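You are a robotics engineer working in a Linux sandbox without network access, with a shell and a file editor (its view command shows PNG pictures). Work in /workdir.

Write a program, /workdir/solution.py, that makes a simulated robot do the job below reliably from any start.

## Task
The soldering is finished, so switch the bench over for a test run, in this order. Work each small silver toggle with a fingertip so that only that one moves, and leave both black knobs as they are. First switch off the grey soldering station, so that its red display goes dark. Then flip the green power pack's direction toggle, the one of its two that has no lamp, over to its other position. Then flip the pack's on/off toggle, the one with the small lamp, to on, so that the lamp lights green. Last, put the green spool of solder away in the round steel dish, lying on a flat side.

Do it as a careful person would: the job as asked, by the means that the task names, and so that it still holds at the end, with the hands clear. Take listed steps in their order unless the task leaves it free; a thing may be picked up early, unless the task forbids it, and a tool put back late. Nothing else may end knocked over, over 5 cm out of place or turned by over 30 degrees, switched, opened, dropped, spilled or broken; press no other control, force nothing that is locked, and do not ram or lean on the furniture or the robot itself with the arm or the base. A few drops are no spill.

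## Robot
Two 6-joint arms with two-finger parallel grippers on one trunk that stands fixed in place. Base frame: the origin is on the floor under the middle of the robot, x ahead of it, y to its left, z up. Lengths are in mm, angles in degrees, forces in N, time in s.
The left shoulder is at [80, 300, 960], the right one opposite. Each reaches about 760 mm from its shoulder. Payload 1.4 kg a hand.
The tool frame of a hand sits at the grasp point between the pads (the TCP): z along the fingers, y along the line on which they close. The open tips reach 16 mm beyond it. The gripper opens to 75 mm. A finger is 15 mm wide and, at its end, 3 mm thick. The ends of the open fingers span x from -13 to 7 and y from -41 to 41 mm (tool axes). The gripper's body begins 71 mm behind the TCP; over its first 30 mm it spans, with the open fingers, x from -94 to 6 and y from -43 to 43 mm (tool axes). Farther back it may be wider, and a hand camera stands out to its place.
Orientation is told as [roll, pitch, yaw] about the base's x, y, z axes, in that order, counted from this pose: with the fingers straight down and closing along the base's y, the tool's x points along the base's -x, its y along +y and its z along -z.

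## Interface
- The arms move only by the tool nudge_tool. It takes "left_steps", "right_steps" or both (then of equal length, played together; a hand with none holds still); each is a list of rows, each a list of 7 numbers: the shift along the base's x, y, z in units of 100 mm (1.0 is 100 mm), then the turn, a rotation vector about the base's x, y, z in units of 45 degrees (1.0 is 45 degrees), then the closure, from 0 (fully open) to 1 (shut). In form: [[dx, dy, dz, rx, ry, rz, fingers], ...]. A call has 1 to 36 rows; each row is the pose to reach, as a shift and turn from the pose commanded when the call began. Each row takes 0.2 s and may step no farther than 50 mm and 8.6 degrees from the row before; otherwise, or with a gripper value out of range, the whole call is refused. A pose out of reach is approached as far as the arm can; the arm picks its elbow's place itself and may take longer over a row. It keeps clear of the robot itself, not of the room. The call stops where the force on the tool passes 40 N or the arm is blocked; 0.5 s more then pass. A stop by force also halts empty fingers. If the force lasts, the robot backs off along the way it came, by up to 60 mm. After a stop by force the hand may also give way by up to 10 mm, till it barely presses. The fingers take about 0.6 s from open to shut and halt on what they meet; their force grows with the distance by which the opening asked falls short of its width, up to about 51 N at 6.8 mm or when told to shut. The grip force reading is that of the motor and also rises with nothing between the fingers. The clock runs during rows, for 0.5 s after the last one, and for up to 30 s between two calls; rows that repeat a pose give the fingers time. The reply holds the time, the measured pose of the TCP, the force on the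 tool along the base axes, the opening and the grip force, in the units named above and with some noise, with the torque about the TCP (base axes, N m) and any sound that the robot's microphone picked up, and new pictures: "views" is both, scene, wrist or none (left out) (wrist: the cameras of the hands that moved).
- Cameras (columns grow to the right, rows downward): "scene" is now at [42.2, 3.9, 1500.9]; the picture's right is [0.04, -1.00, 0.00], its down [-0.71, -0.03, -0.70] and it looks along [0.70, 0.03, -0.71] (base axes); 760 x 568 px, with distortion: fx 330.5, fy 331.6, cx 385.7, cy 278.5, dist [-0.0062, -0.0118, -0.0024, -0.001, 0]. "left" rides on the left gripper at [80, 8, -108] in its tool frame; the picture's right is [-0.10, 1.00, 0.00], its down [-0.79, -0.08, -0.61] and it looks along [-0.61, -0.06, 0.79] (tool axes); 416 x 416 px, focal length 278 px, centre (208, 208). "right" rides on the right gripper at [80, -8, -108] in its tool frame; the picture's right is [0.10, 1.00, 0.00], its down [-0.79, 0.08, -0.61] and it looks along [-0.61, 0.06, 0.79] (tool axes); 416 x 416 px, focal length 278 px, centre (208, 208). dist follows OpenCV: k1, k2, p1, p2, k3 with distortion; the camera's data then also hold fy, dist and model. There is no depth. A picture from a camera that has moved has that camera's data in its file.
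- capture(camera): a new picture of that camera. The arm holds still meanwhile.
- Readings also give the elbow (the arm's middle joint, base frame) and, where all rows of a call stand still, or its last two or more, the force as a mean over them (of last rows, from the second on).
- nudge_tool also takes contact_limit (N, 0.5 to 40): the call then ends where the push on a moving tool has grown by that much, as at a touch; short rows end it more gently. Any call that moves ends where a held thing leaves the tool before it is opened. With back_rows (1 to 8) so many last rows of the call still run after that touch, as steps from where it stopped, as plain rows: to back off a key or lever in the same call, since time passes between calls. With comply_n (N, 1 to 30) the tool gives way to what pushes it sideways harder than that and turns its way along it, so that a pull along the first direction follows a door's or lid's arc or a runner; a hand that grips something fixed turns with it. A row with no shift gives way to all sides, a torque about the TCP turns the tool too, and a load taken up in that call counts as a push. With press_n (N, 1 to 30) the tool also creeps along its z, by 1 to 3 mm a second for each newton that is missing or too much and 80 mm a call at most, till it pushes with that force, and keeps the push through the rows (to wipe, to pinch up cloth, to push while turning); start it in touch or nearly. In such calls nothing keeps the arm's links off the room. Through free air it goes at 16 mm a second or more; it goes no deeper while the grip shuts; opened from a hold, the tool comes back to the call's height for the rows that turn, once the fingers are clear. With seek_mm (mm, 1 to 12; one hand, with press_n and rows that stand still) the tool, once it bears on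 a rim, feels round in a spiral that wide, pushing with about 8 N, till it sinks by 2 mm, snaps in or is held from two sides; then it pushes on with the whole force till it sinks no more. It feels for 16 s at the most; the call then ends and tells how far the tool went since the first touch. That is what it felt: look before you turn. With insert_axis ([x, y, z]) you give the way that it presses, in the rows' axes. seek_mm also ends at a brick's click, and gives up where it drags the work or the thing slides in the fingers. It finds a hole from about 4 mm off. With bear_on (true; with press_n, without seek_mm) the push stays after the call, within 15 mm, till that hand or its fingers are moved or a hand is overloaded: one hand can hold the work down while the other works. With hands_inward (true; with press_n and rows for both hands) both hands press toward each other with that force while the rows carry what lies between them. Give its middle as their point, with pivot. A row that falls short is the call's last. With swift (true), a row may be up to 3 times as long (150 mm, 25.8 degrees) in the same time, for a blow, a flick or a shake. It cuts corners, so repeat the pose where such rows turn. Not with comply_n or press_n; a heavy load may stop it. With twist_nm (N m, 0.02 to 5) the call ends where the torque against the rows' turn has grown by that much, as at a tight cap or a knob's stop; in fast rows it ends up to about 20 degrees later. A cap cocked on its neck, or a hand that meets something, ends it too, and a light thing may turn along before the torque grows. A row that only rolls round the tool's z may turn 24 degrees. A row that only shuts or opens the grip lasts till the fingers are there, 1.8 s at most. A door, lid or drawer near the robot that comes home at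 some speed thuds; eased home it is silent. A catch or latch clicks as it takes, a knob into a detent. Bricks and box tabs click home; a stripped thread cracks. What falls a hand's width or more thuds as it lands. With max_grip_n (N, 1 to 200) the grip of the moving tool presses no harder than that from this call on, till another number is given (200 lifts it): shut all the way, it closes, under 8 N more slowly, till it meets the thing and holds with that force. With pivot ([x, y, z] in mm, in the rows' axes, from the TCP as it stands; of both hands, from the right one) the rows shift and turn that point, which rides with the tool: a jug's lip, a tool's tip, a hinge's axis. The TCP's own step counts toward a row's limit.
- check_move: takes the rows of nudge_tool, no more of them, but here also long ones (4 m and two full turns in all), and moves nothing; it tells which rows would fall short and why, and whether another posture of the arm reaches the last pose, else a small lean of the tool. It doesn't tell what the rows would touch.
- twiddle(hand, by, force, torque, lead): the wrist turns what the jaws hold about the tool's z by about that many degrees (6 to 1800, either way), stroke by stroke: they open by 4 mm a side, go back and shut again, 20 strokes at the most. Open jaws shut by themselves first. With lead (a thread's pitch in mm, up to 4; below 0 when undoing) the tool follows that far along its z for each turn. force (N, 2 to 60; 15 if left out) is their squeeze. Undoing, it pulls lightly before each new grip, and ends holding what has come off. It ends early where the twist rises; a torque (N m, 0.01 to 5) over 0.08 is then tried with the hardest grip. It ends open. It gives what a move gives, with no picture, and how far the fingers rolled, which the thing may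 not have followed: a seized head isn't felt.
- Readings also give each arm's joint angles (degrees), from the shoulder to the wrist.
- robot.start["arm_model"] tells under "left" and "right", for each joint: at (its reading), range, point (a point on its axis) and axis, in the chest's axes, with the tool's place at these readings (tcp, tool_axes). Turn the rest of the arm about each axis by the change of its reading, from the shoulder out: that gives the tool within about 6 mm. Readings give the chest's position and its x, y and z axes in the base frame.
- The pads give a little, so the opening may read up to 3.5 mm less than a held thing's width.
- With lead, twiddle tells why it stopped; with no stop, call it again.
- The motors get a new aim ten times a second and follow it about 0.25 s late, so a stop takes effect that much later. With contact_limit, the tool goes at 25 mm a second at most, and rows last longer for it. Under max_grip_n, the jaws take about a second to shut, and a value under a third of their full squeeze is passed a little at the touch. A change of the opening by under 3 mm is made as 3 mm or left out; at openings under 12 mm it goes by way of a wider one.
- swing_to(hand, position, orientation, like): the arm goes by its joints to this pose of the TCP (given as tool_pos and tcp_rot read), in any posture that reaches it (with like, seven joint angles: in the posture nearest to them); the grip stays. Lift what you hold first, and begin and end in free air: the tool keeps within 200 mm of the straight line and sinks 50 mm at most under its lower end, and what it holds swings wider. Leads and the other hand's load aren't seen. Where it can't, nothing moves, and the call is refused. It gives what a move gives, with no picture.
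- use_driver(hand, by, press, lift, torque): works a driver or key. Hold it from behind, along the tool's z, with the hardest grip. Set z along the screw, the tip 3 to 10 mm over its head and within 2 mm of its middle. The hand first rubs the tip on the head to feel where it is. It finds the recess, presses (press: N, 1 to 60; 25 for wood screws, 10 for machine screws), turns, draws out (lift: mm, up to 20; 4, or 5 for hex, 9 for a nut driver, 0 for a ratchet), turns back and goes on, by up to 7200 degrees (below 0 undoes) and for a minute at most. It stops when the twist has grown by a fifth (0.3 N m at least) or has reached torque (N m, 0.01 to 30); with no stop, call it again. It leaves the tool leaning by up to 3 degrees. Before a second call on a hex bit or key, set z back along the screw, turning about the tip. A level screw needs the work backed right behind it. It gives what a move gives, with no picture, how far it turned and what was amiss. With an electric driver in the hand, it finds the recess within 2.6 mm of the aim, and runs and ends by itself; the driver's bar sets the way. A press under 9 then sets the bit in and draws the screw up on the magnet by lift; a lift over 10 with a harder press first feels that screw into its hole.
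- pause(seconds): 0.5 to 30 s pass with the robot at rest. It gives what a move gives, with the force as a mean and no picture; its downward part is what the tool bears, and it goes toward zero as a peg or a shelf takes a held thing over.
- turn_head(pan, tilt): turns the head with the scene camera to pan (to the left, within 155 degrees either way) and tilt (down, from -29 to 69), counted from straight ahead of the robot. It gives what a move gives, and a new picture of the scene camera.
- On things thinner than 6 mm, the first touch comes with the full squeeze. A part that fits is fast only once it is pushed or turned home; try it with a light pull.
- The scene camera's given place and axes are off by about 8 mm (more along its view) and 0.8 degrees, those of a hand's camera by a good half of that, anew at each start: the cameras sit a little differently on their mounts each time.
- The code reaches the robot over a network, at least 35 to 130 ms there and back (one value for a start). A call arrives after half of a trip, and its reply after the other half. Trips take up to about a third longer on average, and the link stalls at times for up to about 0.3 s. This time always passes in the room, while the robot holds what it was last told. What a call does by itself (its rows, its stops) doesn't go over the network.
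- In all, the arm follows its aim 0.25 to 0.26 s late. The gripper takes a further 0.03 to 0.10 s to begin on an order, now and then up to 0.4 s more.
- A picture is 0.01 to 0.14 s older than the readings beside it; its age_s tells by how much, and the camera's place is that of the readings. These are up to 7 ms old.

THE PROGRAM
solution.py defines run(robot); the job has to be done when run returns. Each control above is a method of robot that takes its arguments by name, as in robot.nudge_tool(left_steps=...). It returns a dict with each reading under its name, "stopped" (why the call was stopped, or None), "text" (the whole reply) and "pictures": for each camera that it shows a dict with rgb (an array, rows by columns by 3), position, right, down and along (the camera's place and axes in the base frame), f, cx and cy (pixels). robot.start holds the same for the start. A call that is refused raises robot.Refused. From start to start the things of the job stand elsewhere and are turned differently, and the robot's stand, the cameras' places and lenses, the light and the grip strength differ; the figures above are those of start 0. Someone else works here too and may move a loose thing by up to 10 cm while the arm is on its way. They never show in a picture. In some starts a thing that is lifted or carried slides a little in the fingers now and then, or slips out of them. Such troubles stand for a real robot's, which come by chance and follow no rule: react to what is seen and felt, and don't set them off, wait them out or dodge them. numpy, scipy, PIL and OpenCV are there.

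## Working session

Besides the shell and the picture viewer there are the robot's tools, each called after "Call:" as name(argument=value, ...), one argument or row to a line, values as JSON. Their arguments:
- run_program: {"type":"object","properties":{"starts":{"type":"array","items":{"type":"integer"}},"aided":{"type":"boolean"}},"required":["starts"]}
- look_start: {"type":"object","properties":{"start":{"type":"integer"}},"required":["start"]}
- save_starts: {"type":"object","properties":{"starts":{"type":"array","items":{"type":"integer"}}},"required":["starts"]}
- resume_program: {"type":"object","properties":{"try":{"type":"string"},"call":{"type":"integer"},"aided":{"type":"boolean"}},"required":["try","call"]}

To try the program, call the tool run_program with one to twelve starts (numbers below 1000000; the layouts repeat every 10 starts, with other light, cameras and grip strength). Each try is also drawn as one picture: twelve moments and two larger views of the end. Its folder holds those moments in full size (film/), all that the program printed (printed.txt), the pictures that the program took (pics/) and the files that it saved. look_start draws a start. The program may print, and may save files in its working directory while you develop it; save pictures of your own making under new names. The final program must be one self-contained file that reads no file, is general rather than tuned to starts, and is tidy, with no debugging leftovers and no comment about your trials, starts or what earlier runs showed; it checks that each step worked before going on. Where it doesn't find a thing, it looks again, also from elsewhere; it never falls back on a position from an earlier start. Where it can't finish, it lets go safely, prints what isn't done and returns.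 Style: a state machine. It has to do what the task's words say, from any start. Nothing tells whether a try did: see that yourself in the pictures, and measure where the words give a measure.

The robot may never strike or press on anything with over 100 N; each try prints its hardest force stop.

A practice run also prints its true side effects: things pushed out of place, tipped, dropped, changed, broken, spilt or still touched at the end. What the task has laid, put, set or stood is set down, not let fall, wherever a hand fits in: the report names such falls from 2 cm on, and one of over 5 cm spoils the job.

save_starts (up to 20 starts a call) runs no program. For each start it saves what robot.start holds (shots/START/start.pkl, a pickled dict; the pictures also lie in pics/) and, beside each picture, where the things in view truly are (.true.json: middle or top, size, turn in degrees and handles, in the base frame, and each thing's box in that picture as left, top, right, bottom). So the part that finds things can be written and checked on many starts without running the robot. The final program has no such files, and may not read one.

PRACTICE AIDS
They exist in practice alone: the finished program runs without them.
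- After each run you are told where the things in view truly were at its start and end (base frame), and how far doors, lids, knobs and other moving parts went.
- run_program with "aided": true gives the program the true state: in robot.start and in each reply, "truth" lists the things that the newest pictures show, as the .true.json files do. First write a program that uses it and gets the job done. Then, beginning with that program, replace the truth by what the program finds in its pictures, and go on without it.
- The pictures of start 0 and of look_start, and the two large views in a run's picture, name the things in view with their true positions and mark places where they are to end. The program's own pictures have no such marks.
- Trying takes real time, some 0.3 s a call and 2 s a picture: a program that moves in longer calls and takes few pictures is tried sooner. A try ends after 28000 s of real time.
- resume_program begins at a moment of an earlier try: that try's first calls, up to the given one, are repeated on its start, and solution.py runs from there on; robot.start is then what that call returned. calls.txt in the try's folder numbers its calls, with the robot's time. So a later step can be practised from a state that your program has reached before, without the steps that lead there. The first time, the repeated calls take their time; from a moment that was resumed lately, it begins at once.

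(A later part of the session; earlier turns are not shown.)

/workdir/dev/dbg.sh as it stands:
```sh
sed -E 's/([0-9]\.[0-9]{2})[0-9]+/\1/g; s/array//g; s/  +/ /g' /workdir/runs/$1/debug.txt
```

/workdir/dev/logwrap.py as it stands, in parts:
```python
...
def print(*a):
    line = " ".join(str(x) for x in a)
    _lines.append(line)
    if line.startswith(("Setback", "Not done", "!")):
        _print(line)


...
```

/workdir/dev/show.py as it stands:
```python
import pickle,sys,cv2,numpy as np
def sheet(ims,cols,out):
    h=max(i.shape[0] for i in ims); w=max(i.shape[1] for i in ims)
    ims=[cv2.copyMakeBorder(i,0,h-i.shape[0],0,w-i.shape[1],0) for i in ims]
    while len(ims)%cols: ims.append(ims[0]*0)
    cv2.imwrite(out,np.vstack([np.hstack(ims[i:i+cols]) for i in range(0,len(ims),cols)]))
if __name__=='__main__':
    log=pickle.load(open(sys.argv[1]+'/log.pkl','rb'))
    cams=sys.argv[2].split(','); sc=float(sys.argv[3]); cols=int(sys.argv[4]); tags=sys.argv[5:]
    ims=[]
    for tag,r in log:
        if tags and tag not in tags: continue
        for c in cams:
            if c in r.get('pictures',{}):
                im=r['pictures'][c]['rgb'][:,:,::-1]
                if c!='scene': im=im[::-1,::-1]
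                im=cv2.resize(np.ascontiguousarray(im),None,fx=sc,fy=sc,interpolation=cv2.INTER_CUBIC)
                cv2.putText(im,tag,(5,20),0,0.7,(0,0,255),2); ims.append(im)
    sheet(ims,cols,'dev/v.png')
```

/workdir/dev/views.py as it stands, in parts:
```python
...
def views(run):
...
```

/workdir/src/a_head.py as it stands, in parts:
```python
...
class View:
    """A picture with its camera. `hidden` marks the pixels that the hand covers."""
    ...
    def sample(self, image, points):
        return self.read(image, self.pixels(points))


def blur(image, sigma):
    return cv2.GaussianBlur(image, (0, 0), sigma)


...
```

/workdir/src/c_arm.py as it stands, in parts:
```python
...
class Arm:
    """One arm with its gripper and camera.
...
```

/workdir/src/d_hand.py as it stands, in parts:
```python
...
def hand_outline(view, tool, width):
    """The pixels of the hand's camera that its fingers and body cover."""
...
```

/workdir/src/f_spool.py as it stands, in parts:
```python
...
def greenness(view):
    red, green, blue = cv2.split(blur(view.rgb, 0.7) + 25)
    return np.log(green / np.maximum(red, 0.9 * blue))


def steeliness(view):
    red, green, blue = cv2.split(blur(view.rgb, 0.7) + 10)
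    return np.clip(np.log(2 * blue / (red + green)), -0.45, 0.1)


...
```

Call:
run_program(
  starts=[21,23,22,20],
)

```text
start 21: the program ran to its end; ended at 261 s after 135 calls; force stops 0; side effects: none; picture: runs/016_start21/film.png
truly, at the start (base frame, mm): spool of solder middle [563.0, -305.0, 866.0], turned 66.0 degrees; parts dish top [570.0, -175.0, 864.0], turned 0.0 degrees; power pack cord middle [538.0, 298.0, 863.0]; power pack plug middle [520.0, 448.0, 960.0], turned 0.0 degrees; steel parts dish middle [570.0, -175.0, 871.0], turned 0.0 degrees; soldering station cord middle [690.0, 303.0, 862.0]; red feeder wire middle [546.0, 3.0, 854.0]; steel gluing weight middle [700.0, -150.0, 860.0], turned 0.0 degrees; black feeder wire middle [568.0, -4.0, 854.0]; power pack middle [640.0, 60.0, 876.0], turned 0.0 degrees; throttle knob middle [670.0, 58.0, 911.0], turned to 0.0 degrees (shut 0.0, open 270.0); brown box van middle [700.0, -69.0, 869.0], turned 0.0 degrees; medium track section middle [780.0, -215.0, 851.0], turned 0.0 degrees
truly, at the end (base frame, mm): soldering station switch middle [797.0, 53.0, 932.0], turned to -0.0 degrees (shut 0.0, open 40.0); direction switch middle [611.0, 50.0, 914.0], turned to 40.0 degrees (shut 0.0, open 40.0); power pack switch middle [580.0, 50.0, 914.0], turned to 40.0 degrees (shut 0.0, open 40.0); spool of solder middle [564.0, -170.0, 880.0], turned 73.0 degrees; parts dish top [570.0, -175.0, 864.0], turned 0.0 degrees; power pack cord middle [538.0, 298.0, 863.0]; steel parts dish middle [570.0, -175.0, 871.0], turned 0.0 degrees; soldering station cord middle [690.0, 303.0, 862.0]; power pack middle [640.0, 60.0, 876.0], turned 0.0 degrees; red feeder wire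 middle [546.0, 3.0, 854.0]; steel gluing weight middle [700.0, -150.0, 860.0], turned 0.0 degrees; black feeder wire middle [569.0, -3.0, 854.0]; throttle knob middle [670.0, 58.0, 911.0], turned to 0.0 degrees (shut 0.0, open 270.0); brown box van middle [700.0, -69.0, 869.0], turned 0.0 degrees; medium track section middle [780.0, -215.0, 851.0], turned 0.0 degrees
truly, parts that move: throttle knob turns from 0 (shut) to 270 (open) degrees: 0 at the start, 0 to 0 on the way, 0 at the end; direction switch turns from 0 (shut) to 40 (open) degrees: -0 at the start, -0 to 40 on the way, 40 at the end; temperature knob turns from 0 (shut) to 270 (open) degrees: 0 at the start, 0 to 0 on the way, 0 at the end; soldering station switch turns from 0 (shut) to 40 (open) degrees: 40 at the start, -0 to 40 on the way, -0 at the end; power pack switch turns from 0 (shut) to 40 (open) degrees: -0 at the start, -0 to 40 on the way, 40 at the end

start 23: the program ran to its end; ended at 228 s after 118 calls; force stops 0; side effects: none; picture: runs/016_start23/film.png
truly, at the start (base frame, mm): spool of solder middle [535.0, -202.0, 866.0], turned -103.0 degrees; parts dish top [570.0, -75.0, 864.0], turned 0.0 degrees; power pack cord middle [538.0, 398.0, 863.0]; red feeder wire middle [546.0, 103.0, 854.0]; black feeder wire middle [568.0, 96.0, 854.0]; power pack middle [640.0, 160.0, 876.0], turned 0.0 degrees; steel parts dish middle [570.0, -75.0, 871.0], turned 0.0 degrees; throttle knob middle [670.0, 158.0, 911.0], turned to 0.0 degrees (shut 0.0, open 270.0); soldering station cord middle [690.0, 403.0, 862.0]; steel gluing weight middle [700.0, -50.0, 860.0], turned 0.0 degrees; brown box van middle [700.0, 31.0, 869.0], turned 0.0 degrees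; medium track section middle [780.0, -115.0, 851.0], turned 0.0 degrees
truly, at the end (base frame, mm): soldering station switch middle [797.0, 153.0, 932.0], turned to -0.0 degrees (shut 0.0, open 40.0); direction switch middle [611.0, 150.0, 914.0], turned to 40.0 degrees (shut 0.0, open 40.0); power pack switch middle [580.0, 150.0, 914.0], turned to 40.0 degrees (shut 0.0, open 40.0); spool of solder middle [562.0, -86.0, 880.0], turned -104.0 degrees; parts dish top [570.0, -75.0, 864.0], turned 0.0 degrees; power pack cord middle [538.0, 398.0, 863.0]; power pack plug middle [520.0, 548.0, 960.0], turned 0.0 degrees; red feeder wire middle [546.0, 103.0, 854.0]; black feeder wire middle [568.0, 96.0, 854.0]; power pack middle [640.0, 160.0, 876.0], turned 0.0 degrees; throttle knob middle [670.0, 158.0, 911.0], turned to 0.0 degrees (shut 0.0, open 270.0); steel parts dish middle [570.0, -75.0, 871.0], turned 0.0 degrees; soldering station plug middle [630.0, 548.0, 960.0], turned 0.0 degrees; soldering station cord middle [690.0, 403.0, 862.0]; brown box van middle [700.0, 31.0, 869.0], turned 0.0 degrees; steel gluing weight middle [700.0, -50.0, 860.0], turned 0.0 degrees
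truly, parts that move: throttle knob turns from 0 (shut) to 270 (open) degrees: 0 at the start, 0 to 0 on the way, 0 at the end; temperature knob turns from 0 (shut) to 270 (open) degrees: 0 at the start, 0 to 0 on the way, 0 at the end; soldering station switch turns from 0 (shut) to 40 (open) degrees: 40 at the start, -0 to 40 on the way, -0 at the end; direction switch turns from 0 (shut) to 40 (open) degrees: -0 at the start, -0 to 40 on the way, 40 at the end; power pack switch turns from 0 (shut) to 40 (open) degrees: -0 at the start, -0 to 40 on the way, 40 at the end

start 22: the program ran to its end; ended at 279 s after 146 calls; force stops 0; side effects: none; picture: runs/016_start22/film.png
truly, at the start (base frame, mm): direction switch middle [611.0, 42.0, 914.0], turned to -0.0 degrees (shut 0.0, open 40.0); parts dish top [553.0, -203.0, 864.0], turned -169.0 degrees; power pack cord middle [538.0, 298.0, 863.0]; steel parts dish middle [553.0, -203.0, 871.0], turned -169.0 degrees; power pack plug middle [520.0, 448.0, 960.0], turned 0.0 degrees; soldering station cord middle [690.0, 303.0, 862.0]; red feeder wire middle [546.0, 3.0, 854.0]; steel gluing weight middle [700.0, -150.0, 860.0], turned 0.0 degrees; power pack middle [640.0, 60.0, 876.0], turned 0.0 degrees; black feeder wire middle [568.0, -4.0, 854.0]; throttle knob middle [670.0, 58.0, 911.0], turned to 0.0 degrees (shut 0.0, open 270.0); brown box van middle [700.0, -69.0, 869.0], turned 0.0 degrees; medium track section middle [780.0, -215.0, 851.0], turned 0.0 degrees
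truly, at the end (base frame, mm): soldering station switch middle [797.0, 53.0, 932.0], turned to -0.0 degrees (shut 0.0, open 40.0); direction switch middle [611.0, 50.0, 914.0], turned to 40.0 degrees (shut 0.0, open 40.0); power pack switch middle [580.0, 50.0, 914.0], turned to 40.0 degrees (shut 0.0, open 40.0); spool of solder middle [538.0, -194.0, 880.0], turned 171.0 degrees; parts dish top [553.0, -203.0, 864.0], turned -169.0 degrees; power pack cord middle [538.0, 298.0, 863.0]; steel parts dish middle [553.0, -203.0, 871.0], turned -169.0 degrees; soldering station cord middle [690.0, 303.0, 862.0]; power pack middle [640.0, 60.0, 876.0], turned 0.0 degrees; red feeder wire middle [546.0, 3.0, 854.0]; steel gluing weight middle [700.0, -150.0, 860.0], turned 0.0 degrees; throttle knob middle [670.0, 58.0, 911.0], turned to 0.0 degrees (shut 0.0, open 270.0); black feeder wire middle [568.0, -4.0, 854.0]; brown box van middle [700.0, -69.0, 869.0], turned 0.0 degrees; medium track section middle [780.0, -215.0, 851.0], turned 0.0 degrees
truly, parts that move: direction switch turns from 0 (shut) to 40 (open) degrees: -0 at the start, -0 to 40 on the way, 40 at the end; throttle knob turns from 0 (shut) to 270 (open) degrees: 0 at the start, 0 to 0 on the way, 0 at the end; power pack switch turns from 0 (shut) to 40 (open) degrees: -0 at the start, -0 to 40 on the way, 40 at the end; soldering station switch turns from 0 (shut) to 40 (open) degrees: 40 at the start, -0 to 40 on the way, -0 at the end; temperature knob turns from 0 (shut) to 270 (open) degrees: 0 at the start, 0 to 0 on the way, 0 at the end
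Setback in approach_spool: it is out of the arm's reach
Setback in carry_spool: the hand's camera does not find the dish

start 20: the program ran to its end; ended at 225 s after 120 calls; force stops 0; side effects: none; picture: runs/016_start20/film.png
truly, at the start (base frame, mm): spool of solder middle [669.0, -273.0, 866.0], turned -41.0 degrees; parts dish top [554.0, -100.0, 864.0], turned 177.0 degrees; power pack cord middle [538.0, 348.0, 863.0]; steel parts dish middle [554.0, -100.0, 871.0], turned 177.0 degrees; red feeder wire middle [546.0, 53.0, 854.0]; soldering station cord middle [690.0, 353.0, 862.0]; black feeder wire middle [568.0, 46.0, 854.0]; power pack middle [640.0, 110.0, 876.0], turned 0.0 degrees; soldering station plug middle [630.0, 498.0, 960.0], turned 0.0 degrees; throttle knob middle [670.0, 108.0, 911.0], turned to 0.0 degrees (shut 0.0, open 270.0); steel gluing weight middle [700.0, -100.0, 860.0], turned 0.0 degrees; medium track section middle [780.0, -165.0, 851.0], turned 0.0 degrees; brown box van middle [700.0, -19.0, 869.0], turned 0.0 degrees
truly, at the end (base frame, mm): soldering station switch middle [797.0, 103.0, 932.0], turned to -0.0 degrees (shut 0.0, open 40.0); direction switch middle [611.0, 100.0, 914.0], turned to 40.0 degrees (shut 0.0, open 40.0); power pack switch middle [580.0, 100.0, 914.0], turned to 40.0 degrees (shut 0.0, open 40.0); spool of solder middle [560.0, -106.0, 880.0], turned -33.0 degrees; parts dish top [554.0, -100.0, 864.0], turned 177.0 degrees; power pack cord middle [538.0, 348.0, 863.0]; power pack plug middle [520.0, 498.0, 960.0], turned 0.0 degrees; steel parts dish middle [554.0, -100.0, 871.0], turned 177.0 degrees; red feeder wire middle [546.0, 53.0, 854.0];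 soldering station cord middle [690.0, 353.0, 862.0]; power pack middle [640.0, 110.0, 876.0], turned 0.0 degrees; black feeder wire middle [568.0, 46.0, 854.0]; throttle knob middle [670.0, 108.0, 911.0], turned to 0.0 degrees (shut 0.0, open 270.0); steel gluing weight middle [700.0, -100.0, 860.0], turned 0.0 degrees; brown box van middle [700.0, -19.0, 869.0], turned 0.0 degrees; medium track section middle [780.0, -165.0, 851.0], turned 0.0 degrees
truly, parts that move: throttle knob turns from 0 (shut) to 270 (open) degrees: 0 at the start, 0 to 0 on the way, 0 at the end; direction switch turns from 0 (shut) to 40 (open) degrees: -0 at the start, -0 to 40 on the way, 40 at the end; power pack switch turns from 0 (shut) to 40 (open) degrees: -0 at the start, -0 to 40 on the way, 40 at the end; temperature knob turns from 0 (shut) to 270 (open) degrees: 0 at the start, 0 to 0 on the way, 0 at the end; soldering station switch turns from 0 (shut) to 40 (open) degrees: 40 at the start, -0 to 40 on the way, -0 at the end; blue shunter loco rear wheelset turns from 0 (shut) to 360 (open) degrees: 0 at the start, 0 to 0 on the way, 0 at the end; blue shunter loco front wheelset turns from 0 (shut) to 360 (open) degrees: 0 at the start, 0 to 0 on the way, 0 at the end
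```

```bash
cd /workdir && python3 dev/t_strokes.py '016*' | sort -k2,3 -s | cut -c1-150; sh dev/dbg.sh 016_start21 | cut -c1-150 | awk '/survey_spool/{exit} {print}'; sh dev/dbg.sh 016_start22 | cut -c1-170 | awk '/survey_spool/{f=1} f{print}'
```

```text
016_start20 power direction side  1 w 0 dip   53 h  8.6 past  5.0| under  -5.4 back  10.6 -> under  -3.7 back  13.0 dz -0.6 CLICK 1
016_start21 power direction side  1 w 0 dip   51 h 11.9 past  7.3| under  -2.3 back   9.2 -> under  -0.3 back  11.9 dz  2.4 miss
016_start21 power direction side  1 w 0 dip   51 h 11.6 past  5.1| under  -4.1 back   8.0 -> under  -2.2 back  10.8 dz -6.0 CLICK 3
016_start22 power direction side  1 w 0 dip   48 h  9.6 past  4.1| under  -7.3 back   8.7 -> under  -5.1 back  11.8 dz  4.7 CLICK 1
016_start23 power direction side  1 w 0 dip   55 h 12.4 past  3.7| under  -3.4 back   7.5 -> under  -2.3 back   9.7 dz -0.7 CLICK 1
016_start20 power power     side  1 w 0 dip   29 h 13.9 past  6.1| under  -3.5 back   5.7 -> under  -2.8 back   8.6 dz -0.2 CLICK 1
016_start21 power power     side  1 w 0 dip   33 h 13.7 past  5.3| under  -4.1 back   5.1 -> under  -3.1 back   8.4 dz -0.3 CLICK 1
016_start22 power power     side  1 w 0 dip   27 h 13.4 past  7.4| under  -4.0 back   6.3 -> under  -3.1 back   9.9 dz -0.7 CLICK 1
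016_start23 power power     side  1 w 0 dip   31 h 12.9 past  8.0| under  -3.4 back   8.5 -> under  -3.1 back  11.1 dz -0.4 CLICK 1
016_start20 solde power     side -1 w75 dip    5 h 14.2 past  6.9| under  -5.6 back   9.2 -> under  -7.4 back   7.7 dz  0.7 CLICK 2
016_start21 solde power     side -1 w75 dip    5 h 13.3 past 10.2| under  -5.8 back  13.0 -> under  -7.1 back  11.0 dz -3.8 CLICK 4
016_start22 solde power     side -1 w75 dip   -0 h 17.2 past  4.9| under  -4.0 back   7.0 -> under  -5.8 back   4.7 dz  1.3 CLICK 2
016_start23 solde power     side -1 w 0 dip   24 h 14.2 past  8.6| under  -1.5 back  11.6 -> under  -3.1 back  10.8 dz  0.4 CLICK 2
STATE survey_panels 0.0
 scene power pack (([623.8, 71.7, 921.1]), ([0., 0., 0.]))
 scene soldering station (([811. , 92.1, 939.1]), ([0., 0., 0.]))
STATE inspect_panel 1.1
 mount [ 78.8 7.8 -106.9]
 pic 3 pose (([836.3, 73.6, 965.6]), ([-0.1, -6.3, -0.1])) 
STATE hover_over_toggle 20.2
 plan 75.0 [ 20. -1.6 -91.2 7.4] [14. 27.4] progress [-125.3 -6.1 22.2]
 pic 4 pose (([835. , 76.6, 959.5]), ([-0.7, -7.1, -0.5])) 
 plan 75.0 [ 19.5 -1.9 -92.3 7.6] [17.6 26.4] progress [ 2.1 -17.1 47.4]
 pic 5 pose (([831.2, 78.5, 959.9]), ([-0.7, -6.8, -0. ])) 
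 plan 75.0 [ 20. -1.6 -92.4 7.5] [21.1 26.2] progress [ 3.9 -17.3 24.7]
 pic 6 pose (([831. , 78.7, 959.9]), ([-0.7, -7.2, -0.3])) 
 plan 75.0 [ 19.7 -2.1 -92.2 7.5] [22.2 26.5] progress [ 1.4 -18.5 26. ]
STATE lower_finger 36.9
 pic 7 pose (([828.4, 79.2, 958.9]), ([-1.4, -6.8, -0.4])) 
 low [ 3.1 -18.9 -1.6] True
 low [ 3.1 -18.9 -1.6] True
STATE flip_toggle 46.6
 push {'left': np.float64(-31.91)} [ 2.6 -0.9 -5.5] [3.1, 1.0, -0.4] 
 push {'left': np.float64(-5.0)} [ 2.4 -0.3 -5.4] [5.4, 0.1, -0.9] 
 push {'left': np.float64(-5.0)} [ 2.3 0.2 -5.3] [0.9, 2.0, -0.5] 
 push {'left': np.float64(-5.0)} [ 2.4 6.1 -5.4] [-0.3, 2.2, -0.1] click
 push {'left': np.float64(27.93)} [ 2.7 -0.4 -5. ] [2.5, -1.5, -0.5] 
STATE inspect_panel 59.4
 pic 8 pose (([842.6, 75.8, 964.8]), ([-0.2, -6.5, 0.1])) 
STATE inspect_panel 63.7
 pic 9 pose (([656.5, 39.5, 934. ]), ([-3.3, -6.2, -0.9])) 
 lean -1
STATE hover_over_toggle 72.0
 plan 0.0 [13.9 42.4 72.4 7.5] [27.2 49.1] progress [-88.5 37.5 87. ]
 pic 10 pose (([642.1, 39. , 922.6]), ([-4.1, -5.3, -1. ])) 
 plan 0.0 [14.3 45.2 72.9 7.5] [31.4 51.9] progress [ 11.5 -13. 52.7]
 pic 11 pose (([640.5, 40.1, 921.4]), ([-4.4, -5. , -1. ])) 
 plan 0.0 [13.9 45.7 72.6 7.5] [32.1 52.4] progress [ -1.5 -18.2 28.3]
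STATE lower_finger 84.7
 pic 12 pose (([639.2, 41.3, 920. ]), ([-4.3, -5.1, -1.1])) 
 low [ 1.6 -19.2 2.4] True
 low [ 1.6 -19.2 2.4] True
STATE flip_toggle 92.0
 push {'left': np.float64(32.15)} [ 2.1 -2. 2.3] [3.8, -4.6, 0.8] 
 push {'left': np.float64(5.0)} [ 2.7 14.2 2.4] [-5.4, 3.6, -1.6] 
 push {'left': np.float64(-3.77)} [ 2.1 13.7 4.9] [6.7, -5.4, 2.2] 
STATE inspect_panel 101.8
 pic 13 pose (([655.9, 41.4, 932. ]), ([-3.7, -6.1, -0.7])) 
 lean -1
STATE hover_over_toggle 106.9
 plan 0.0 [13.9 42.6 72.3 7.5] [28. 49.7] progress [-79.5 22. 77.6]
 pic 14 pose (([641.5, 39.6, 922.7]), ([-4.2, -5.3, -1. ])) 
 plan 0.0 [14.2 45.4 73. 7.5] [31.7 52.1] progress [ 8.4 -10.7 44.1]
 pic 15 pose (([640.7, 39.8, 922.1]), ([-4.3, -5.1, -1. ])) 
 plan 0.0 [14.2 45.5 72.9 7.5] [31.8 52.2] progress [ -3.2 -18.5 30.8]
STATE lower_finger 119.4
 pic 16 pose (([639.1, 41.6, 919.8]), ([-4.3, -5. , -1. ])) 
 low [ -0.3 -19.9 1.9] True
 low [ -0.3 -19.9 1.9] True
STATE flip_toggle 129.0
 push {'left': np.float64(32.88)} [-2.3 -1.8 -5.6] [-6.3, 0.3, -0.2] 
 push {'left': np.float64(5.0)} [-2.8 -0.8 -5.2] [-3.3, -2.0, -0.3] 
 push {'left': np.float64(5.0)} [-2.5 6.7 -4.4] [-6.1, 1.6, -2.4] click
 push {'left': np.float64(-22.27)} [-0.6 0.6 0.8] [-2.0, 2.8, -1.0] 
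STATE inspect_panel 140.4
 pic 17 pose (([655. , 42. , 931.6]), ([-3.7, -6.1, -0.7])) 
 lean 1
STATE hover_over_toggle 145.5
 plan 0.0 [23.5 27.3 85.9 7.5] [93.6 50.9] progress [-55. 32.1 75.3]
 pic 18 pose (([635.3, 43.1, 924.8]), ([-4.6, -4.6, -1.1])) 
 plan 0.0 [23.5 27.9 84.9 7.5] [109.7 52.5] progress [ 16.4 -10. 44.7]
 pic 19 pose (([633.5, 43.5, 925.4]), ([-4.9, -4.4, -1.1])) 
 plan 0.0 [23.4 28. 84.5 7.5] [111. 52.8] progress [ -2.2 -19.5 23. ]
STATE lower_finger 158.3
 pic 20 pose (([633.7, 44.7, 923.8]), ([-4.9, -4.8, -1.1])) 
 low [ -1.8 -20.4 2.2] True
 low [ -1.8 -20.4 2.2] True
STATE flip_toggle 165.4
 push {'left': np.float64(33.38)} [-1.8 7.4 1.9] [-3.9, 2.2, -1.1] click
 push {'left': np.float64(-11.63)} [-1.5 2.3 3.5] [0.9, 1.5, -1.2] 
STATE inspect_panel 174.2
 pic 21 pose (([655.3, 41.8, 931.6]), ([-3.7, -6.2, -0.9])) 
 lean 1
STATE survey_spool 139.3
 spots [([1169.4, 123.3, 867.7]), ([572.2, 17.9, 867.7]), ([575.1, 88.2, 867.7]), ([ 890.9, -343.1, 867.7]), ([497.9, 205.4, 867.7]), ([ 756.9, -416.5, 867.7]), ([1081.6,
STATE approach_spool 154.6
 mount [ 76.3 -8.7 -108.8]
Setback in approach_spool: it is out of the arm's reach
STATE recover 162.4
STATE survey_spool 162.4
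 spots [([573.3, 11.4, 867.7]), ([573.5, 85.8, 867.7]), ([1167.3, 117.1, 867.7]), ([ 756.4, -421.8, 867.7]), ([504.9, 209.6, 867.7]), ([ 717.7, -255.1, 867.7]), ([1090.2,
STATE approach_spool 171.3
 pic 22 spool (([ 752.7, -397.1, 864.1]), ([ 2.9, 0.6, -0.8]))
STATE hover_over_spool 177.1
 choose None at [ 686.7 -380. 955.7]
STATE draw_spool_nearer 177.1
 choose (([ 747.6, -402.7, 874.3]), ([37. , 22.3, 38.6])) at [ 686.7 -380. 955.7]
 pic 23 spool (([ 753.6, -402.4, 866.8]), ([ 3. , 0.8, -0.1]))
 choose (([ 748.5, -408.1, 877.1]), ([37.2, 18.7, 39. ])) at [ 752.2 -401.6 918.8]
 pic 24 spool (([ 754.2, -403.8, 867.4]), ([3.2, 0.9, 1.3]))
 choose (([ 748.9, -409.8, 877.2]), ([35.2, 22.3, 39.7])) at [ 749.7 -408.9 901.9]
 push {'up': -45} [ 770.5 -404.8 868.9] [-5.2, 1.6, 4.8] 
 push {'up': 35} [ 655.9 -386.3 870.8] [9.1, -2.0, -0.3] 
STATE approach_spool 199.2
 pic 25 spool (([ 651.4, -381.3, 864.2]), ([1.7, 1.1, 0.8]))
STATE hover_over_spool 204.2
 choose (([ 647.2, -380.7, 861.5]), ([57.3, 19.4, 43.3])) at [ 591.8 -348.2 963.2]
 pic 26 spool (([ 654.6, -380.5, 866.9]), ([ 3.2, 1.6, -2.8]))
 choose (([ 650.4, -379.6, 864.3]), ([58. , 13.1, 37.7])) at [ 653.7 -380.6 920.1]
STATE grip_spool 208.2
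 pic 27 track [-0.9 -7.2 3.7] 74.9
 grip 0 49.7
 pic 28 track [ 6.1 0.4 -1.4] 49.7
STATE carry_spool 222.5
 choose (([ 356.1, -216.4, 879.9]), ([ 54.3, 285. , 34.4])) at [ 651.2 -380.1 928. ]
 pic 29 track [ 5.9 0.3 -1.4] 49.7
 pic 29 dish None
Setback in carry_spool: the hand's camera does not find the dish
STATE recover 235.0
STATE survey_spool 236.2
 spots [([571.7, 19.6, 867.7]), ([ 886.7, -340.2, 867.7]), ([ 710.4, -234.5, 867.7]), ([573.4, 88.6, 867.7]), ([592.5, 203.5, 867.7]), ([491.4, 196.8, 867.7]), ([1413.1, 
STATE carry_spool 243.4
 choose (([ 563.9, -212.4, 879.8]), ([55.7, 98.5, 63. ])) at [ 377. -327.3 980.8]
 pic 32 track [ 6.7 0.3 -2.3] 49.7
 pic 32 dish (([ 549.5, -198.5, 890.2]), ([ 2.8, 1.9, -3.6]))
 choose (([ 552.2, -198.2, 887.3]), ([ 54.5, 109.3, 64.9])) at [ 570. -213.3 929.3]
 pic 33 track [ 6.9 0.4 -2.7] 49.7
 pic 33 dish (([ 553.8, -200.6, 885.4]), ([ 3. , 2.2, -3.6]))
 choose (([ 556.9, -200.4, 882.3]), ([ 55. , 104.9, 64.3])) at [ 556.9 -196.4 936.4]
STATE set_down 256.1
 push {'up': -6} [ 556.1 -196.2 870.8] [-0.6, -0.8, 0.2] 
 push {'up': -10} [ 554.3 -196.3 863.6] [-5.3, -1.7, 0.5] 
 push {'up': -10} [ 557.7 -196.3 863.4] [-7.9, -1.0, 1.5] 
 push {'up': 12} [ 557.8 -196.1 863.9] [1.0, -0.2, 0.6] 
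 grip 66.0 65.8
STATE inspect_dish 268.3
 grip 75.0 74.5
 pic 34 spool (([ 551. , -192.6, 879.3]), ([ 3. , 2. , -2.6]))
 pic 34 dish (([ 552.9, -200.1, 885.4]), ([ 3.1, 2.3, -2.6]))
STATE withdraw 271.0
```

```bash
cd /workdir && python3 - <<'E'
import sys; sys.path.insert(0,'dev')
from views import *
from builtins import print
V=views('runs/016_start22'); S=[v for v in V if v.name=='scene']
print(len(S))
ims=[]
for v in S[1:3]:
    im=np.uint8(v.rgb[:,:,::-1]); g=np.uint8(np.clip(greenness(v)*600+60,0,255)); s=np.uint8(np.clip((steeliness(v)+.45)*460,0,255))
    ims+=[im,cv2.cvtColor(g,cv2.COLOR_GRAY2BGR),cv2.cvtColor(s,cv2.COLOR_GRAY2BGR)]
sheet([np.ascontiguousarray(i[40:480,120:720]) for i in ims],3,'dev/v.png')
E
```

```text
4
```

View /workdir/dev/v.png

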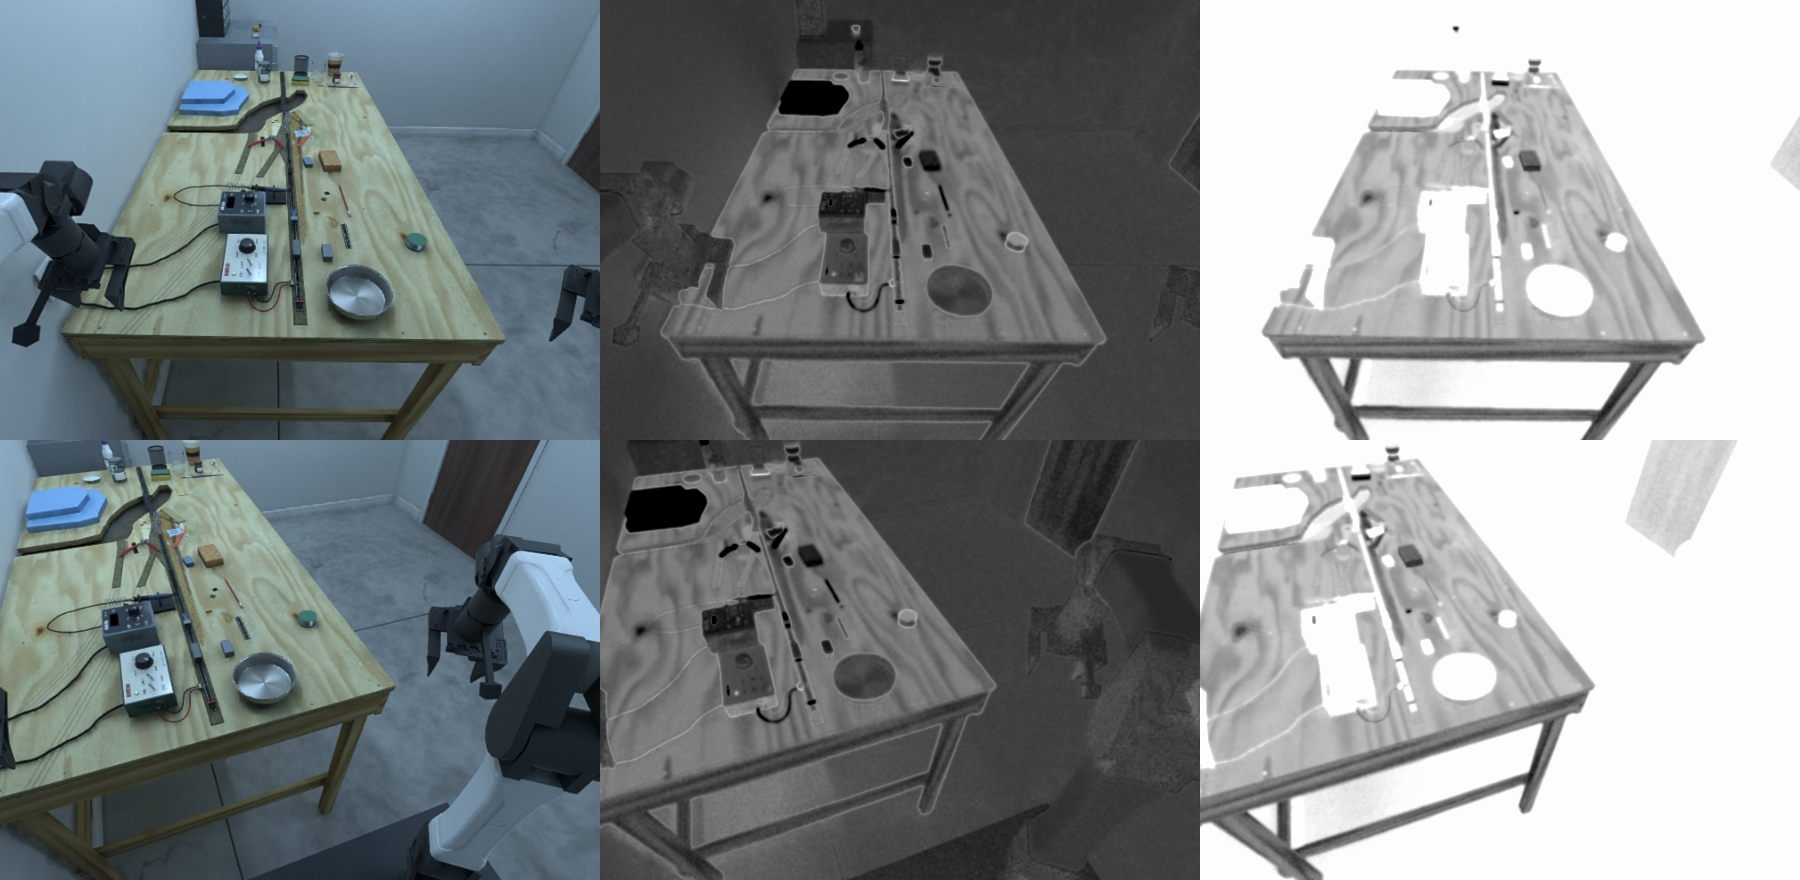

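Call:
save_starts(
  starts=[20,21,22,23,24,25,1000,1001,1002,1003,1004,1005,1006,1007,1008,1009,1010,1011,1012,1013],
)

```text
shots/20: start.pkl, pics/000_scene.true.json, pics/000_right.true.json, pics/000_left.true.json
shots/21: start.pkl, pics/000_scene.true.json, pics/000_right.true.json, pics/000_left.true.json
shots/22: start.pkl, pics/000_scene.true.json, pics/000_right.true.json, pics/000_left.true.json
shots/23: start.pkl, pics/000_scene.true.json, pics/000_right.true.json, pics/000_left.true.json
shots/24: start.pkl, pics/000_scene.true.json, pics/000_right.true.json, pics/000_left.true.json
shots/25: start.pkl, pics/000_scene.true.json, pics/000_right.true.json, pics/000_left.true.json
shots/1000: start.pkl, pics/000_scene.true.json, pics/000_right.true.json, pics/000_left.true.json
shots/1001: start.pkl, pics/000_scene.true.json, pics/000_right.true.json, pics/000_left.true.json
shots/1002: start.pkl, pics/000_scene.true.json, pics/000_right.true.json, pics/000_left.true.json
shots/1003: start.pkl, pics/000_scene.true.json, pics/000_right.true.json, pics/000_left.true.json
shots/1004: start.pkl, pics/000_scene.true.json, pics/000_right.true.json, pics/000_left.true.json
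shots/1005: start.pkl, pics/000_scene.true.json, pics/000_right.true.json, pics/000_left.true.json
shots/1006: start.pkl, pics/000_scene.true.json, pics/000_right.true.json, pics/000_left.true.json
shots/1007: start.pkl, pics/000_scene.true.json, pics/000_right.true.json, pics/000_left.true.json
shots/1008: start.pkl, pics/000_scene.true.json, pics/000_right.true.json, pics/000_left.true.json
shots/1009: start.pkl, pics/000_scene.true.json, pics/000_right.true.json, pics/000_left.true.json
shots/1010: start.pkl, pics/000_scene.true.json, pics/000_right.true.json, pics/000_left.true.json
shots/1011: start.pkl, pics/000_scene.true.json, pics/000_right.true.json, pics/000_left.true.json
shots/1012: start.pkl, pics/000_scene.true.json, pics/000_right.true.json, pics/000_left.true.json
shots/1013: start.pkl, pics/000_scene.true.json, pics/000_right.true.json, pics/000_left.true.json
```

```bash
cd /workdir && ls shots shots/0 shots/0/pics; cat dev/t_green.py dev/t_sd3.py; python3 -c "
import json; d=json.load(open('shots/2/pics/000_scene.true.json')); print(str(d)[:700])"
```

```text
shots:
0
1
10
1000
1001
1002
1003
1004
1005
1006
1007
1008
1009
1010
1011
1012
1013
11
12
13
14
15
16
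17
18
19
2
20
21
22
23
24
25
3
4
5
6
7
8
9

shots/0:
pics
start.pkl

shots/0/pics:
000_left.json
000_left.png
000_left.true.json
000_right.json
000_right.png
000_right.true.json
000_scene.json
000_scene.png
000_scene.true.json
from views import *
ims=[]
for run,idx in (('013_start3',(4,5)),('013_start5',(7,9,13,14)),('013_start0',(8,14)),('013_start2',(5,17,24,25))):
    V=views('runs/'+run)
    for i in idx: ims.append(show(V[i],green_pixels(V[i]),text=f'{run} {i}'))
sheet(ims,4,'dev/v.png')
import pickle,sys,glob,json,time
exec(''.join(open(f).read() for f in sorted(glob.glob('src/[a-f]_*.py'))))
np.set_printoptions(precision=1,suppress=True,linewidth=200)
log=dict(pickle.load(open('runs/003_start0/log.pkl','rb')))
for k in ('r1','r2','r3'):
    r=log[k]; v=View(r['pictures']['right'])
    tool=Pose(np.array(r['right_tool_pos']),Rotation.from_euler('xyz',r['right_tcp_rot'],degrees=True).as_matrix()@FINGERS_DOWN)
    v.hidden=hand_outline(v,tool,75)
    g=green_pixels(v); p=find_spool(v,850,np.array([669,-273,866.]),150)
    m,p=fit_spool(v,g,p,np.array([200,200,200,20,20,1]))
    t=np.array([669,-273,866.]); print(m,v.pose.p,p.p,p.R[:,2]*57,'cam',v.pose.into(p.p),v.pose.into(t),np.linalg.norm(p.p-v.pose.p)/np.linalg.norm(t-v.pose.p))
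    tips=np.array([TIP + (0, sign * 38.5, 0) for sign in (-1, 1)])
    found=[fingertip_pixel(v.rgb.mean(-1),px) for px in v.pixels(tool.out(tips))]
    if all(f is not None for f in found):
        fit = least_squares(lambda x: (v.pixels(tool.out(tips - x)) - found).ravel(), np.zeros(3)); print('mount',fit.x,fit.fun)
{'time_s': 0.0, 'things': [{'name': 'direction switch', 'centre': [611.0, 42.0, 914.0], 'handles': [[611.0, 41.0, 918.0]], 'moves': 'turns', 'axis': [-1.0, 0.0, 0.0], 'pivot': [611.0, 46.0, 904.0], 'now': -0.0, 'shut_open': [0.0, 40.0]}, {'name': 'power pack switch', 'centre': [580.0, 42.0, 914.0], 'handles': [[580.0, 41.0, 918.0]], 'moves': 'turns', 'axis': [-1.0, 0.0, 0.0], 'pivot': [580.0, 46.0, 904.0], 'now': -0.0, 'shut_open': [0.0, 40.0], 'box': [359, 296, 365, 303]}, {'name': 'spool of solder', 'centre': [740.0, -391.0, 866.0], 'size': [72.0, 56.0, 32.0], 'yaw': 128.0, 'tilt': 0, 'foot_top_z': [850.0, 882.0], 'box': [538, 252, 558, 271]}, {'name': 'parts dish', 'top': [553.0, -203.0, 
```

```bash
cd /workdir && cat > dev/t_col.py <<'F'
import sys; sys.path.insert(0,'dev')
from t_track import *
import json,os
from show import sheet
np.set_printoptions(precision=2)
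def chroma(c): c=np.asarray(c,float)+8; return np.stack([np.log(c[...,0]/c[...,1]),np.log(c[...,2]/c[...,1])],-1)
rows={'scene':[],'right':[]}; ims=[]
for s in sorted(map(int,os.listdir('shots'))):
    st=pickle.load(open(f'shots/{s}/start.pkl','rb'))
    class R: start=st
    for cam in ('scene','right'):
        v=View(st['pictures'][cam]); c=chroma(blur(v.rgb,1.5)); b=v.rgb.mean(-1)
        T={t['name']:t for t in json.load(open(f'shots/{s}/pics/000_{cam}.true.json'))['things']}
        if cam=='scene':
            grey=np.median(c.reshape(-1,2),0); ims.append(cv2.resize(np.uint8(v.rgb[:,:,::-1]),None,fx=.27,fy=.27,interpolation=cv2.INTER_AREA))
        else:
            a=Arm(R,'right'); hid=hand_outline(v,a.tool,75); m=cv2.erode(np.uint8(hid),np.ones((25,25)))>0
            grey=chroma(v.rgb[m].mean(0))
        x,y=np.meshgrid(np.arange(450,800,10.),np.arange(-400,-150,10.)); col,seen=v.sample(blur(v.rgb,1.5),np.dstack([x,y,0*x+850]))
        wood=np.median(chroma(col[seen]),0)
        sp=np.full(2,np.nan)
        if 'spool of solder' in T and 'box' in T['spool of solder']:
            l,t,r,bt=T['spool of solder']['box']; cc=c[t:bt,l:r].reshape(-1,2)
            if len(cc): sp=np.median(cc[np.argsort(cc[:,0])[:max(1,len(cc)//5)]],0)
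        rows[cam].append(np.r_[grey,wood,sp,np.median(col[seen].mean(-1))])
for cam,r in rows.items():
    r=np.array(r); f=lambda a:(np.nanmean(a,0),np.nanstd(a,0),np.nanmin(a,0),np.nanmax(a,0))
    print(cam); 
    for n,a in (('grey',r[:,:2]),('wood',r[:,2:4]),('spool',r[:,4:6]),('wood-grey',r[:,2:4]-r[:,:2]),('spool-grey',r[:,4:6]-r[:,:2]),('spool-wood',r[:,4:6]-r[:,2:4]),('bright',r[:,6:])): print('  ',n,*f(a))
sheet(ims,8,'dev/v.png')
F
python3 dev/t_col.py
```

```text
scene
   grey [-0.03  0.02] [0.03 0.03] [-0.17 -0.04] [0.02 0.11]
   wood [ 0.03 -0.18] [0.03 0.04] [-0.13 -0.23] [ 0.08 -0.04]
   spool [-0.44 -0.17] [0.08 0.03] [-0.58 -0.22] [-0.13 -0.07]
   wood-grey [ 0.05 -0.2 ] [0.01 0.02] [ 0.02 -0.22] [ 0.06 -0.1 ]
   spool-grey [-0.42 -0.18] [0.08 0.02] [-0.51 -0.21] [-0.15 -0.12]
   spool-wood [-0.47  0.02] [0.08 0.01] [-0.57 -0.03] [-0.19  0.03]
   bright [130.18] [14.46] [104.18] [162.96]
right
   grey [-0.01 -0.04] [0.03 0.03] [-0.08 -0.1 ] [0.07 0.02]
   wood [-0.02  0.02] [0.03 0.05] [-0.11 -0.11] [0.05 0.1 ]
   spool [-0.2  -0.11] [0.06 0.04] [-0.33 -0.17] [-0.09 -0.  ]
   wood-grey [-0.02  0.06] [0.01 0.03] [-0.04 -0.04] [0.02 0.09]
   spool-grey [-0.2  -0.07] [0.06 0.03] [-0.33 -0.13] [-0.12 -0.01]
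   spool-wood [-0.18 -0.12] [0.06 0.06] [-0.35 -0.18] [-0.09  0.01]
   bright [48.17] [5.99] [37.25] [67.86]
```

View /workdir/dev/v.png

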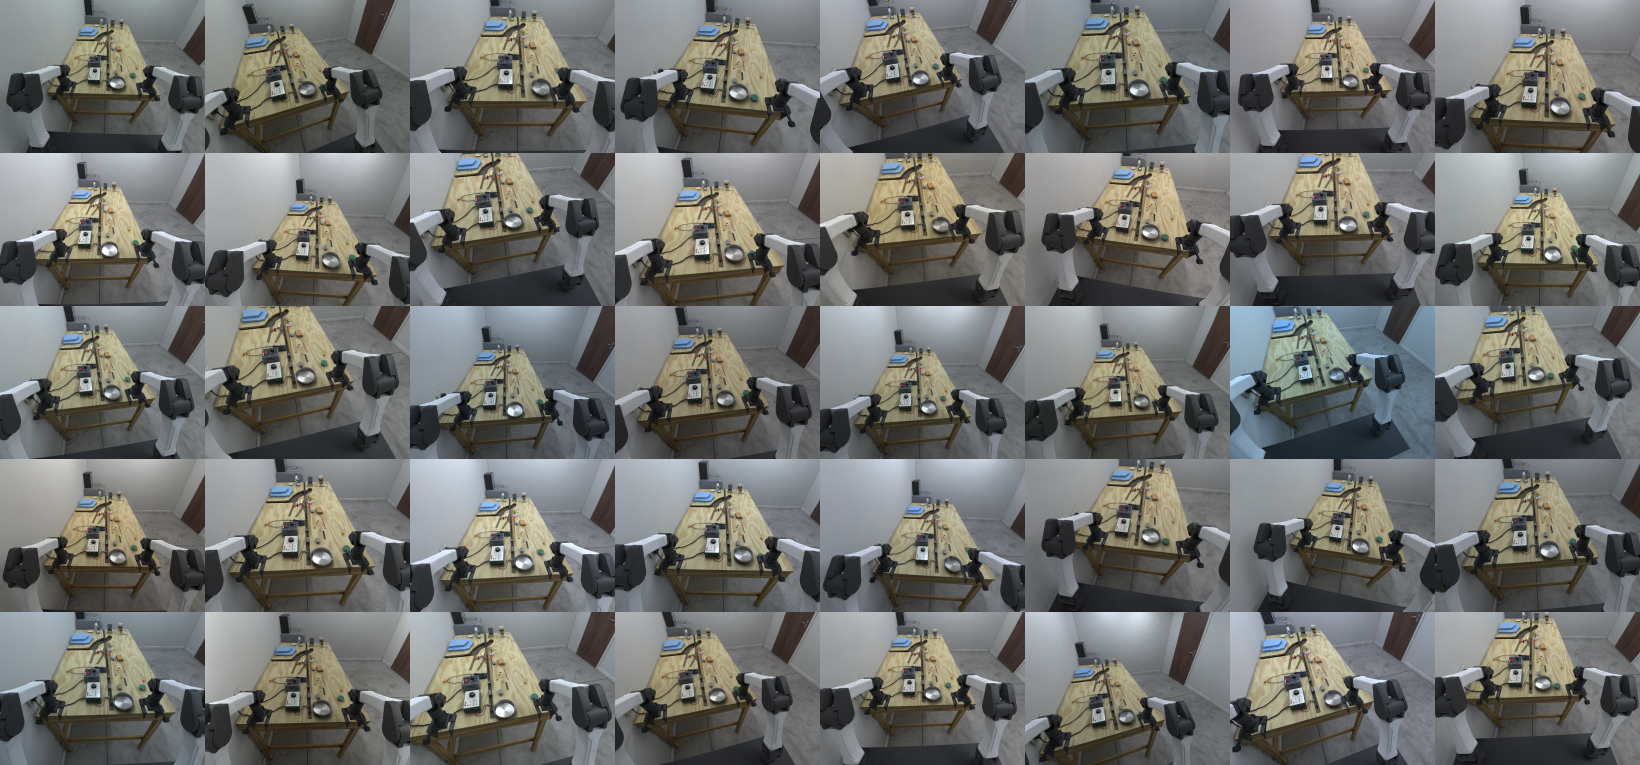

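```bash
cd /workdir && cat > dev/t_body.py <<'F'
import sys; sys.path.insert(0,'dev')
from views import *
from builtins import print
import glob
np.set_printoptions(precision=3)
for run in sorted(glob.glob('runs/016*')+glob.glob('runs/015_start2[45]')):
    V=views(run)
    for cam in ('left','right','scene'):
        c=[]
        for v in V:
            if v.name!=cam: continue
            m=cv2.erode(np.uint8(v.hidden),np.ones((25,25)))>0 if cam!='scene' else ~v.hidden
            p=blur(v.rgb,1.5)[m]+4; c.append(np.median(np.log(p/p[:,1:2]),0)[[0,2]])
        c=np.array(c); print(run,cam,len(c),c.mean(0),c.std(0),np.ptp(c,axis=0))
F
python3 dev/t_body.py
```

```text
runs/015_start24 left 22 [ 0.006 -0.07 ] [0.008 0.02 ] [0.023 0.06 ]
runs/015_start24 right 9 [-0.003 -0.037] [0.01  0.029] [0.026 0.083]
runs/015_start24 scene 2 [ 0.013 -0.03 ] [0.001 0.001] [0.003 0.002]
runs/015_start25 left 17 [-0.028  0.026] [0.006 0.013] [0.019 0.045]
runs/015_start25 right 9 [-0.031  0.007] [0.011 0.029] [0.03  0.084]
runs/015_start25 scene 2 [-0.009  0.006] [0.002 0.001] [0.003 0.002]
runs/016_start20 left 17 [-0.048  0.023] [0.007 0.02 ] [0.025 0.06 ]
runs/016_start20 right 9 [ 0.021 -0.03 ] [0.009 0.025] [0.028 0.078]
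runs/016_start20 scene 2 [-0.04   0.027] [0. 0.] [0.001 0.001]
runs/016_start21 left 21 [-0.013 -0.008] [0.009 0.023] [0.027 0.067]
runs/016_start21 right 9 [-0.046 -0.019] [0.011 0.036] [0.028 0.098]
runs/016_start21 scene 2 [-0.028  0.002] [0.001 0.001] [0.001 0.002]
runs/016_start22 left 17 [-0.042  0.013] [0.009 0.023] [0.029 0.071]
runs/016_start22 right 14 [-0.039  0.012] [0.008 0.018] [0.026 0.054]
runs/016_start22 scene 4 [-0.185  0.119] [0.003 0.001] [0.007 0.004]
runs/016_start23 left 17 [ 0.018 -0.028] [0.007 0.022] [0.02  0.058]
runs/016_start23 right 9 [-0.004 -0.02 ] [0.005 0.014] [0.015 0.037]
runs/016_start23 scene 2 [-0.046  0.027] [0.003 0.001] [0.006 0.002]
```

```bash
cd /workdir && python3 - <<'E'
import sys; sys.path.insert(0,'dev')
from t_track import *
import os
np.set_printoptions(precision=3)
for cam in ('left','right'):
    d=[]
    for s in sorted(map(int,os.listdir('shots'))):
        st=pickle.load(open(f'shots/{s}/start.pkl','rb'))
        class R: start=st
        v=View(st['pictures'][cam]); a=Arm(R,cam); m=cv2.erode(np.uint8(hand_outline(v,a.tool,75)),np.ones((25,25)))>0
        p=blur(v.rgb,1.5)+1; c=np.log(p/p[...,1:2])[...,[0,2]]
        d.append(np.r_[np.median(c[m],0),np.median(c,(0,1))])
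    d=np.array(d); print(cam,d.mean(0),d.std(0),d.min(0),d.max(0),'diff',(d[:,2:]-d[:,:2]).mean(0),(d[:,2:]-d[:,:2]).std(0))
E
```

```text
left [-0.037  0.031  0.002 -0.044] [0.031 0.028 0.028 0.028] [-0.107 -0.036 -0.068 -0.112] [0.061 0.092 0.087 0.011] diff [ 0.039 -0.075] [0.005 0.01 ]
right [-0.034  0.037  0.005 -0.031] [0.034 0.025 0.03  0.024] [-0.126 -0.016 -0.083 -0.09 ] [0.055 0.121 0.081 0.054] diff [ 0.038 -0.068] [0.006 0.01 ]
```

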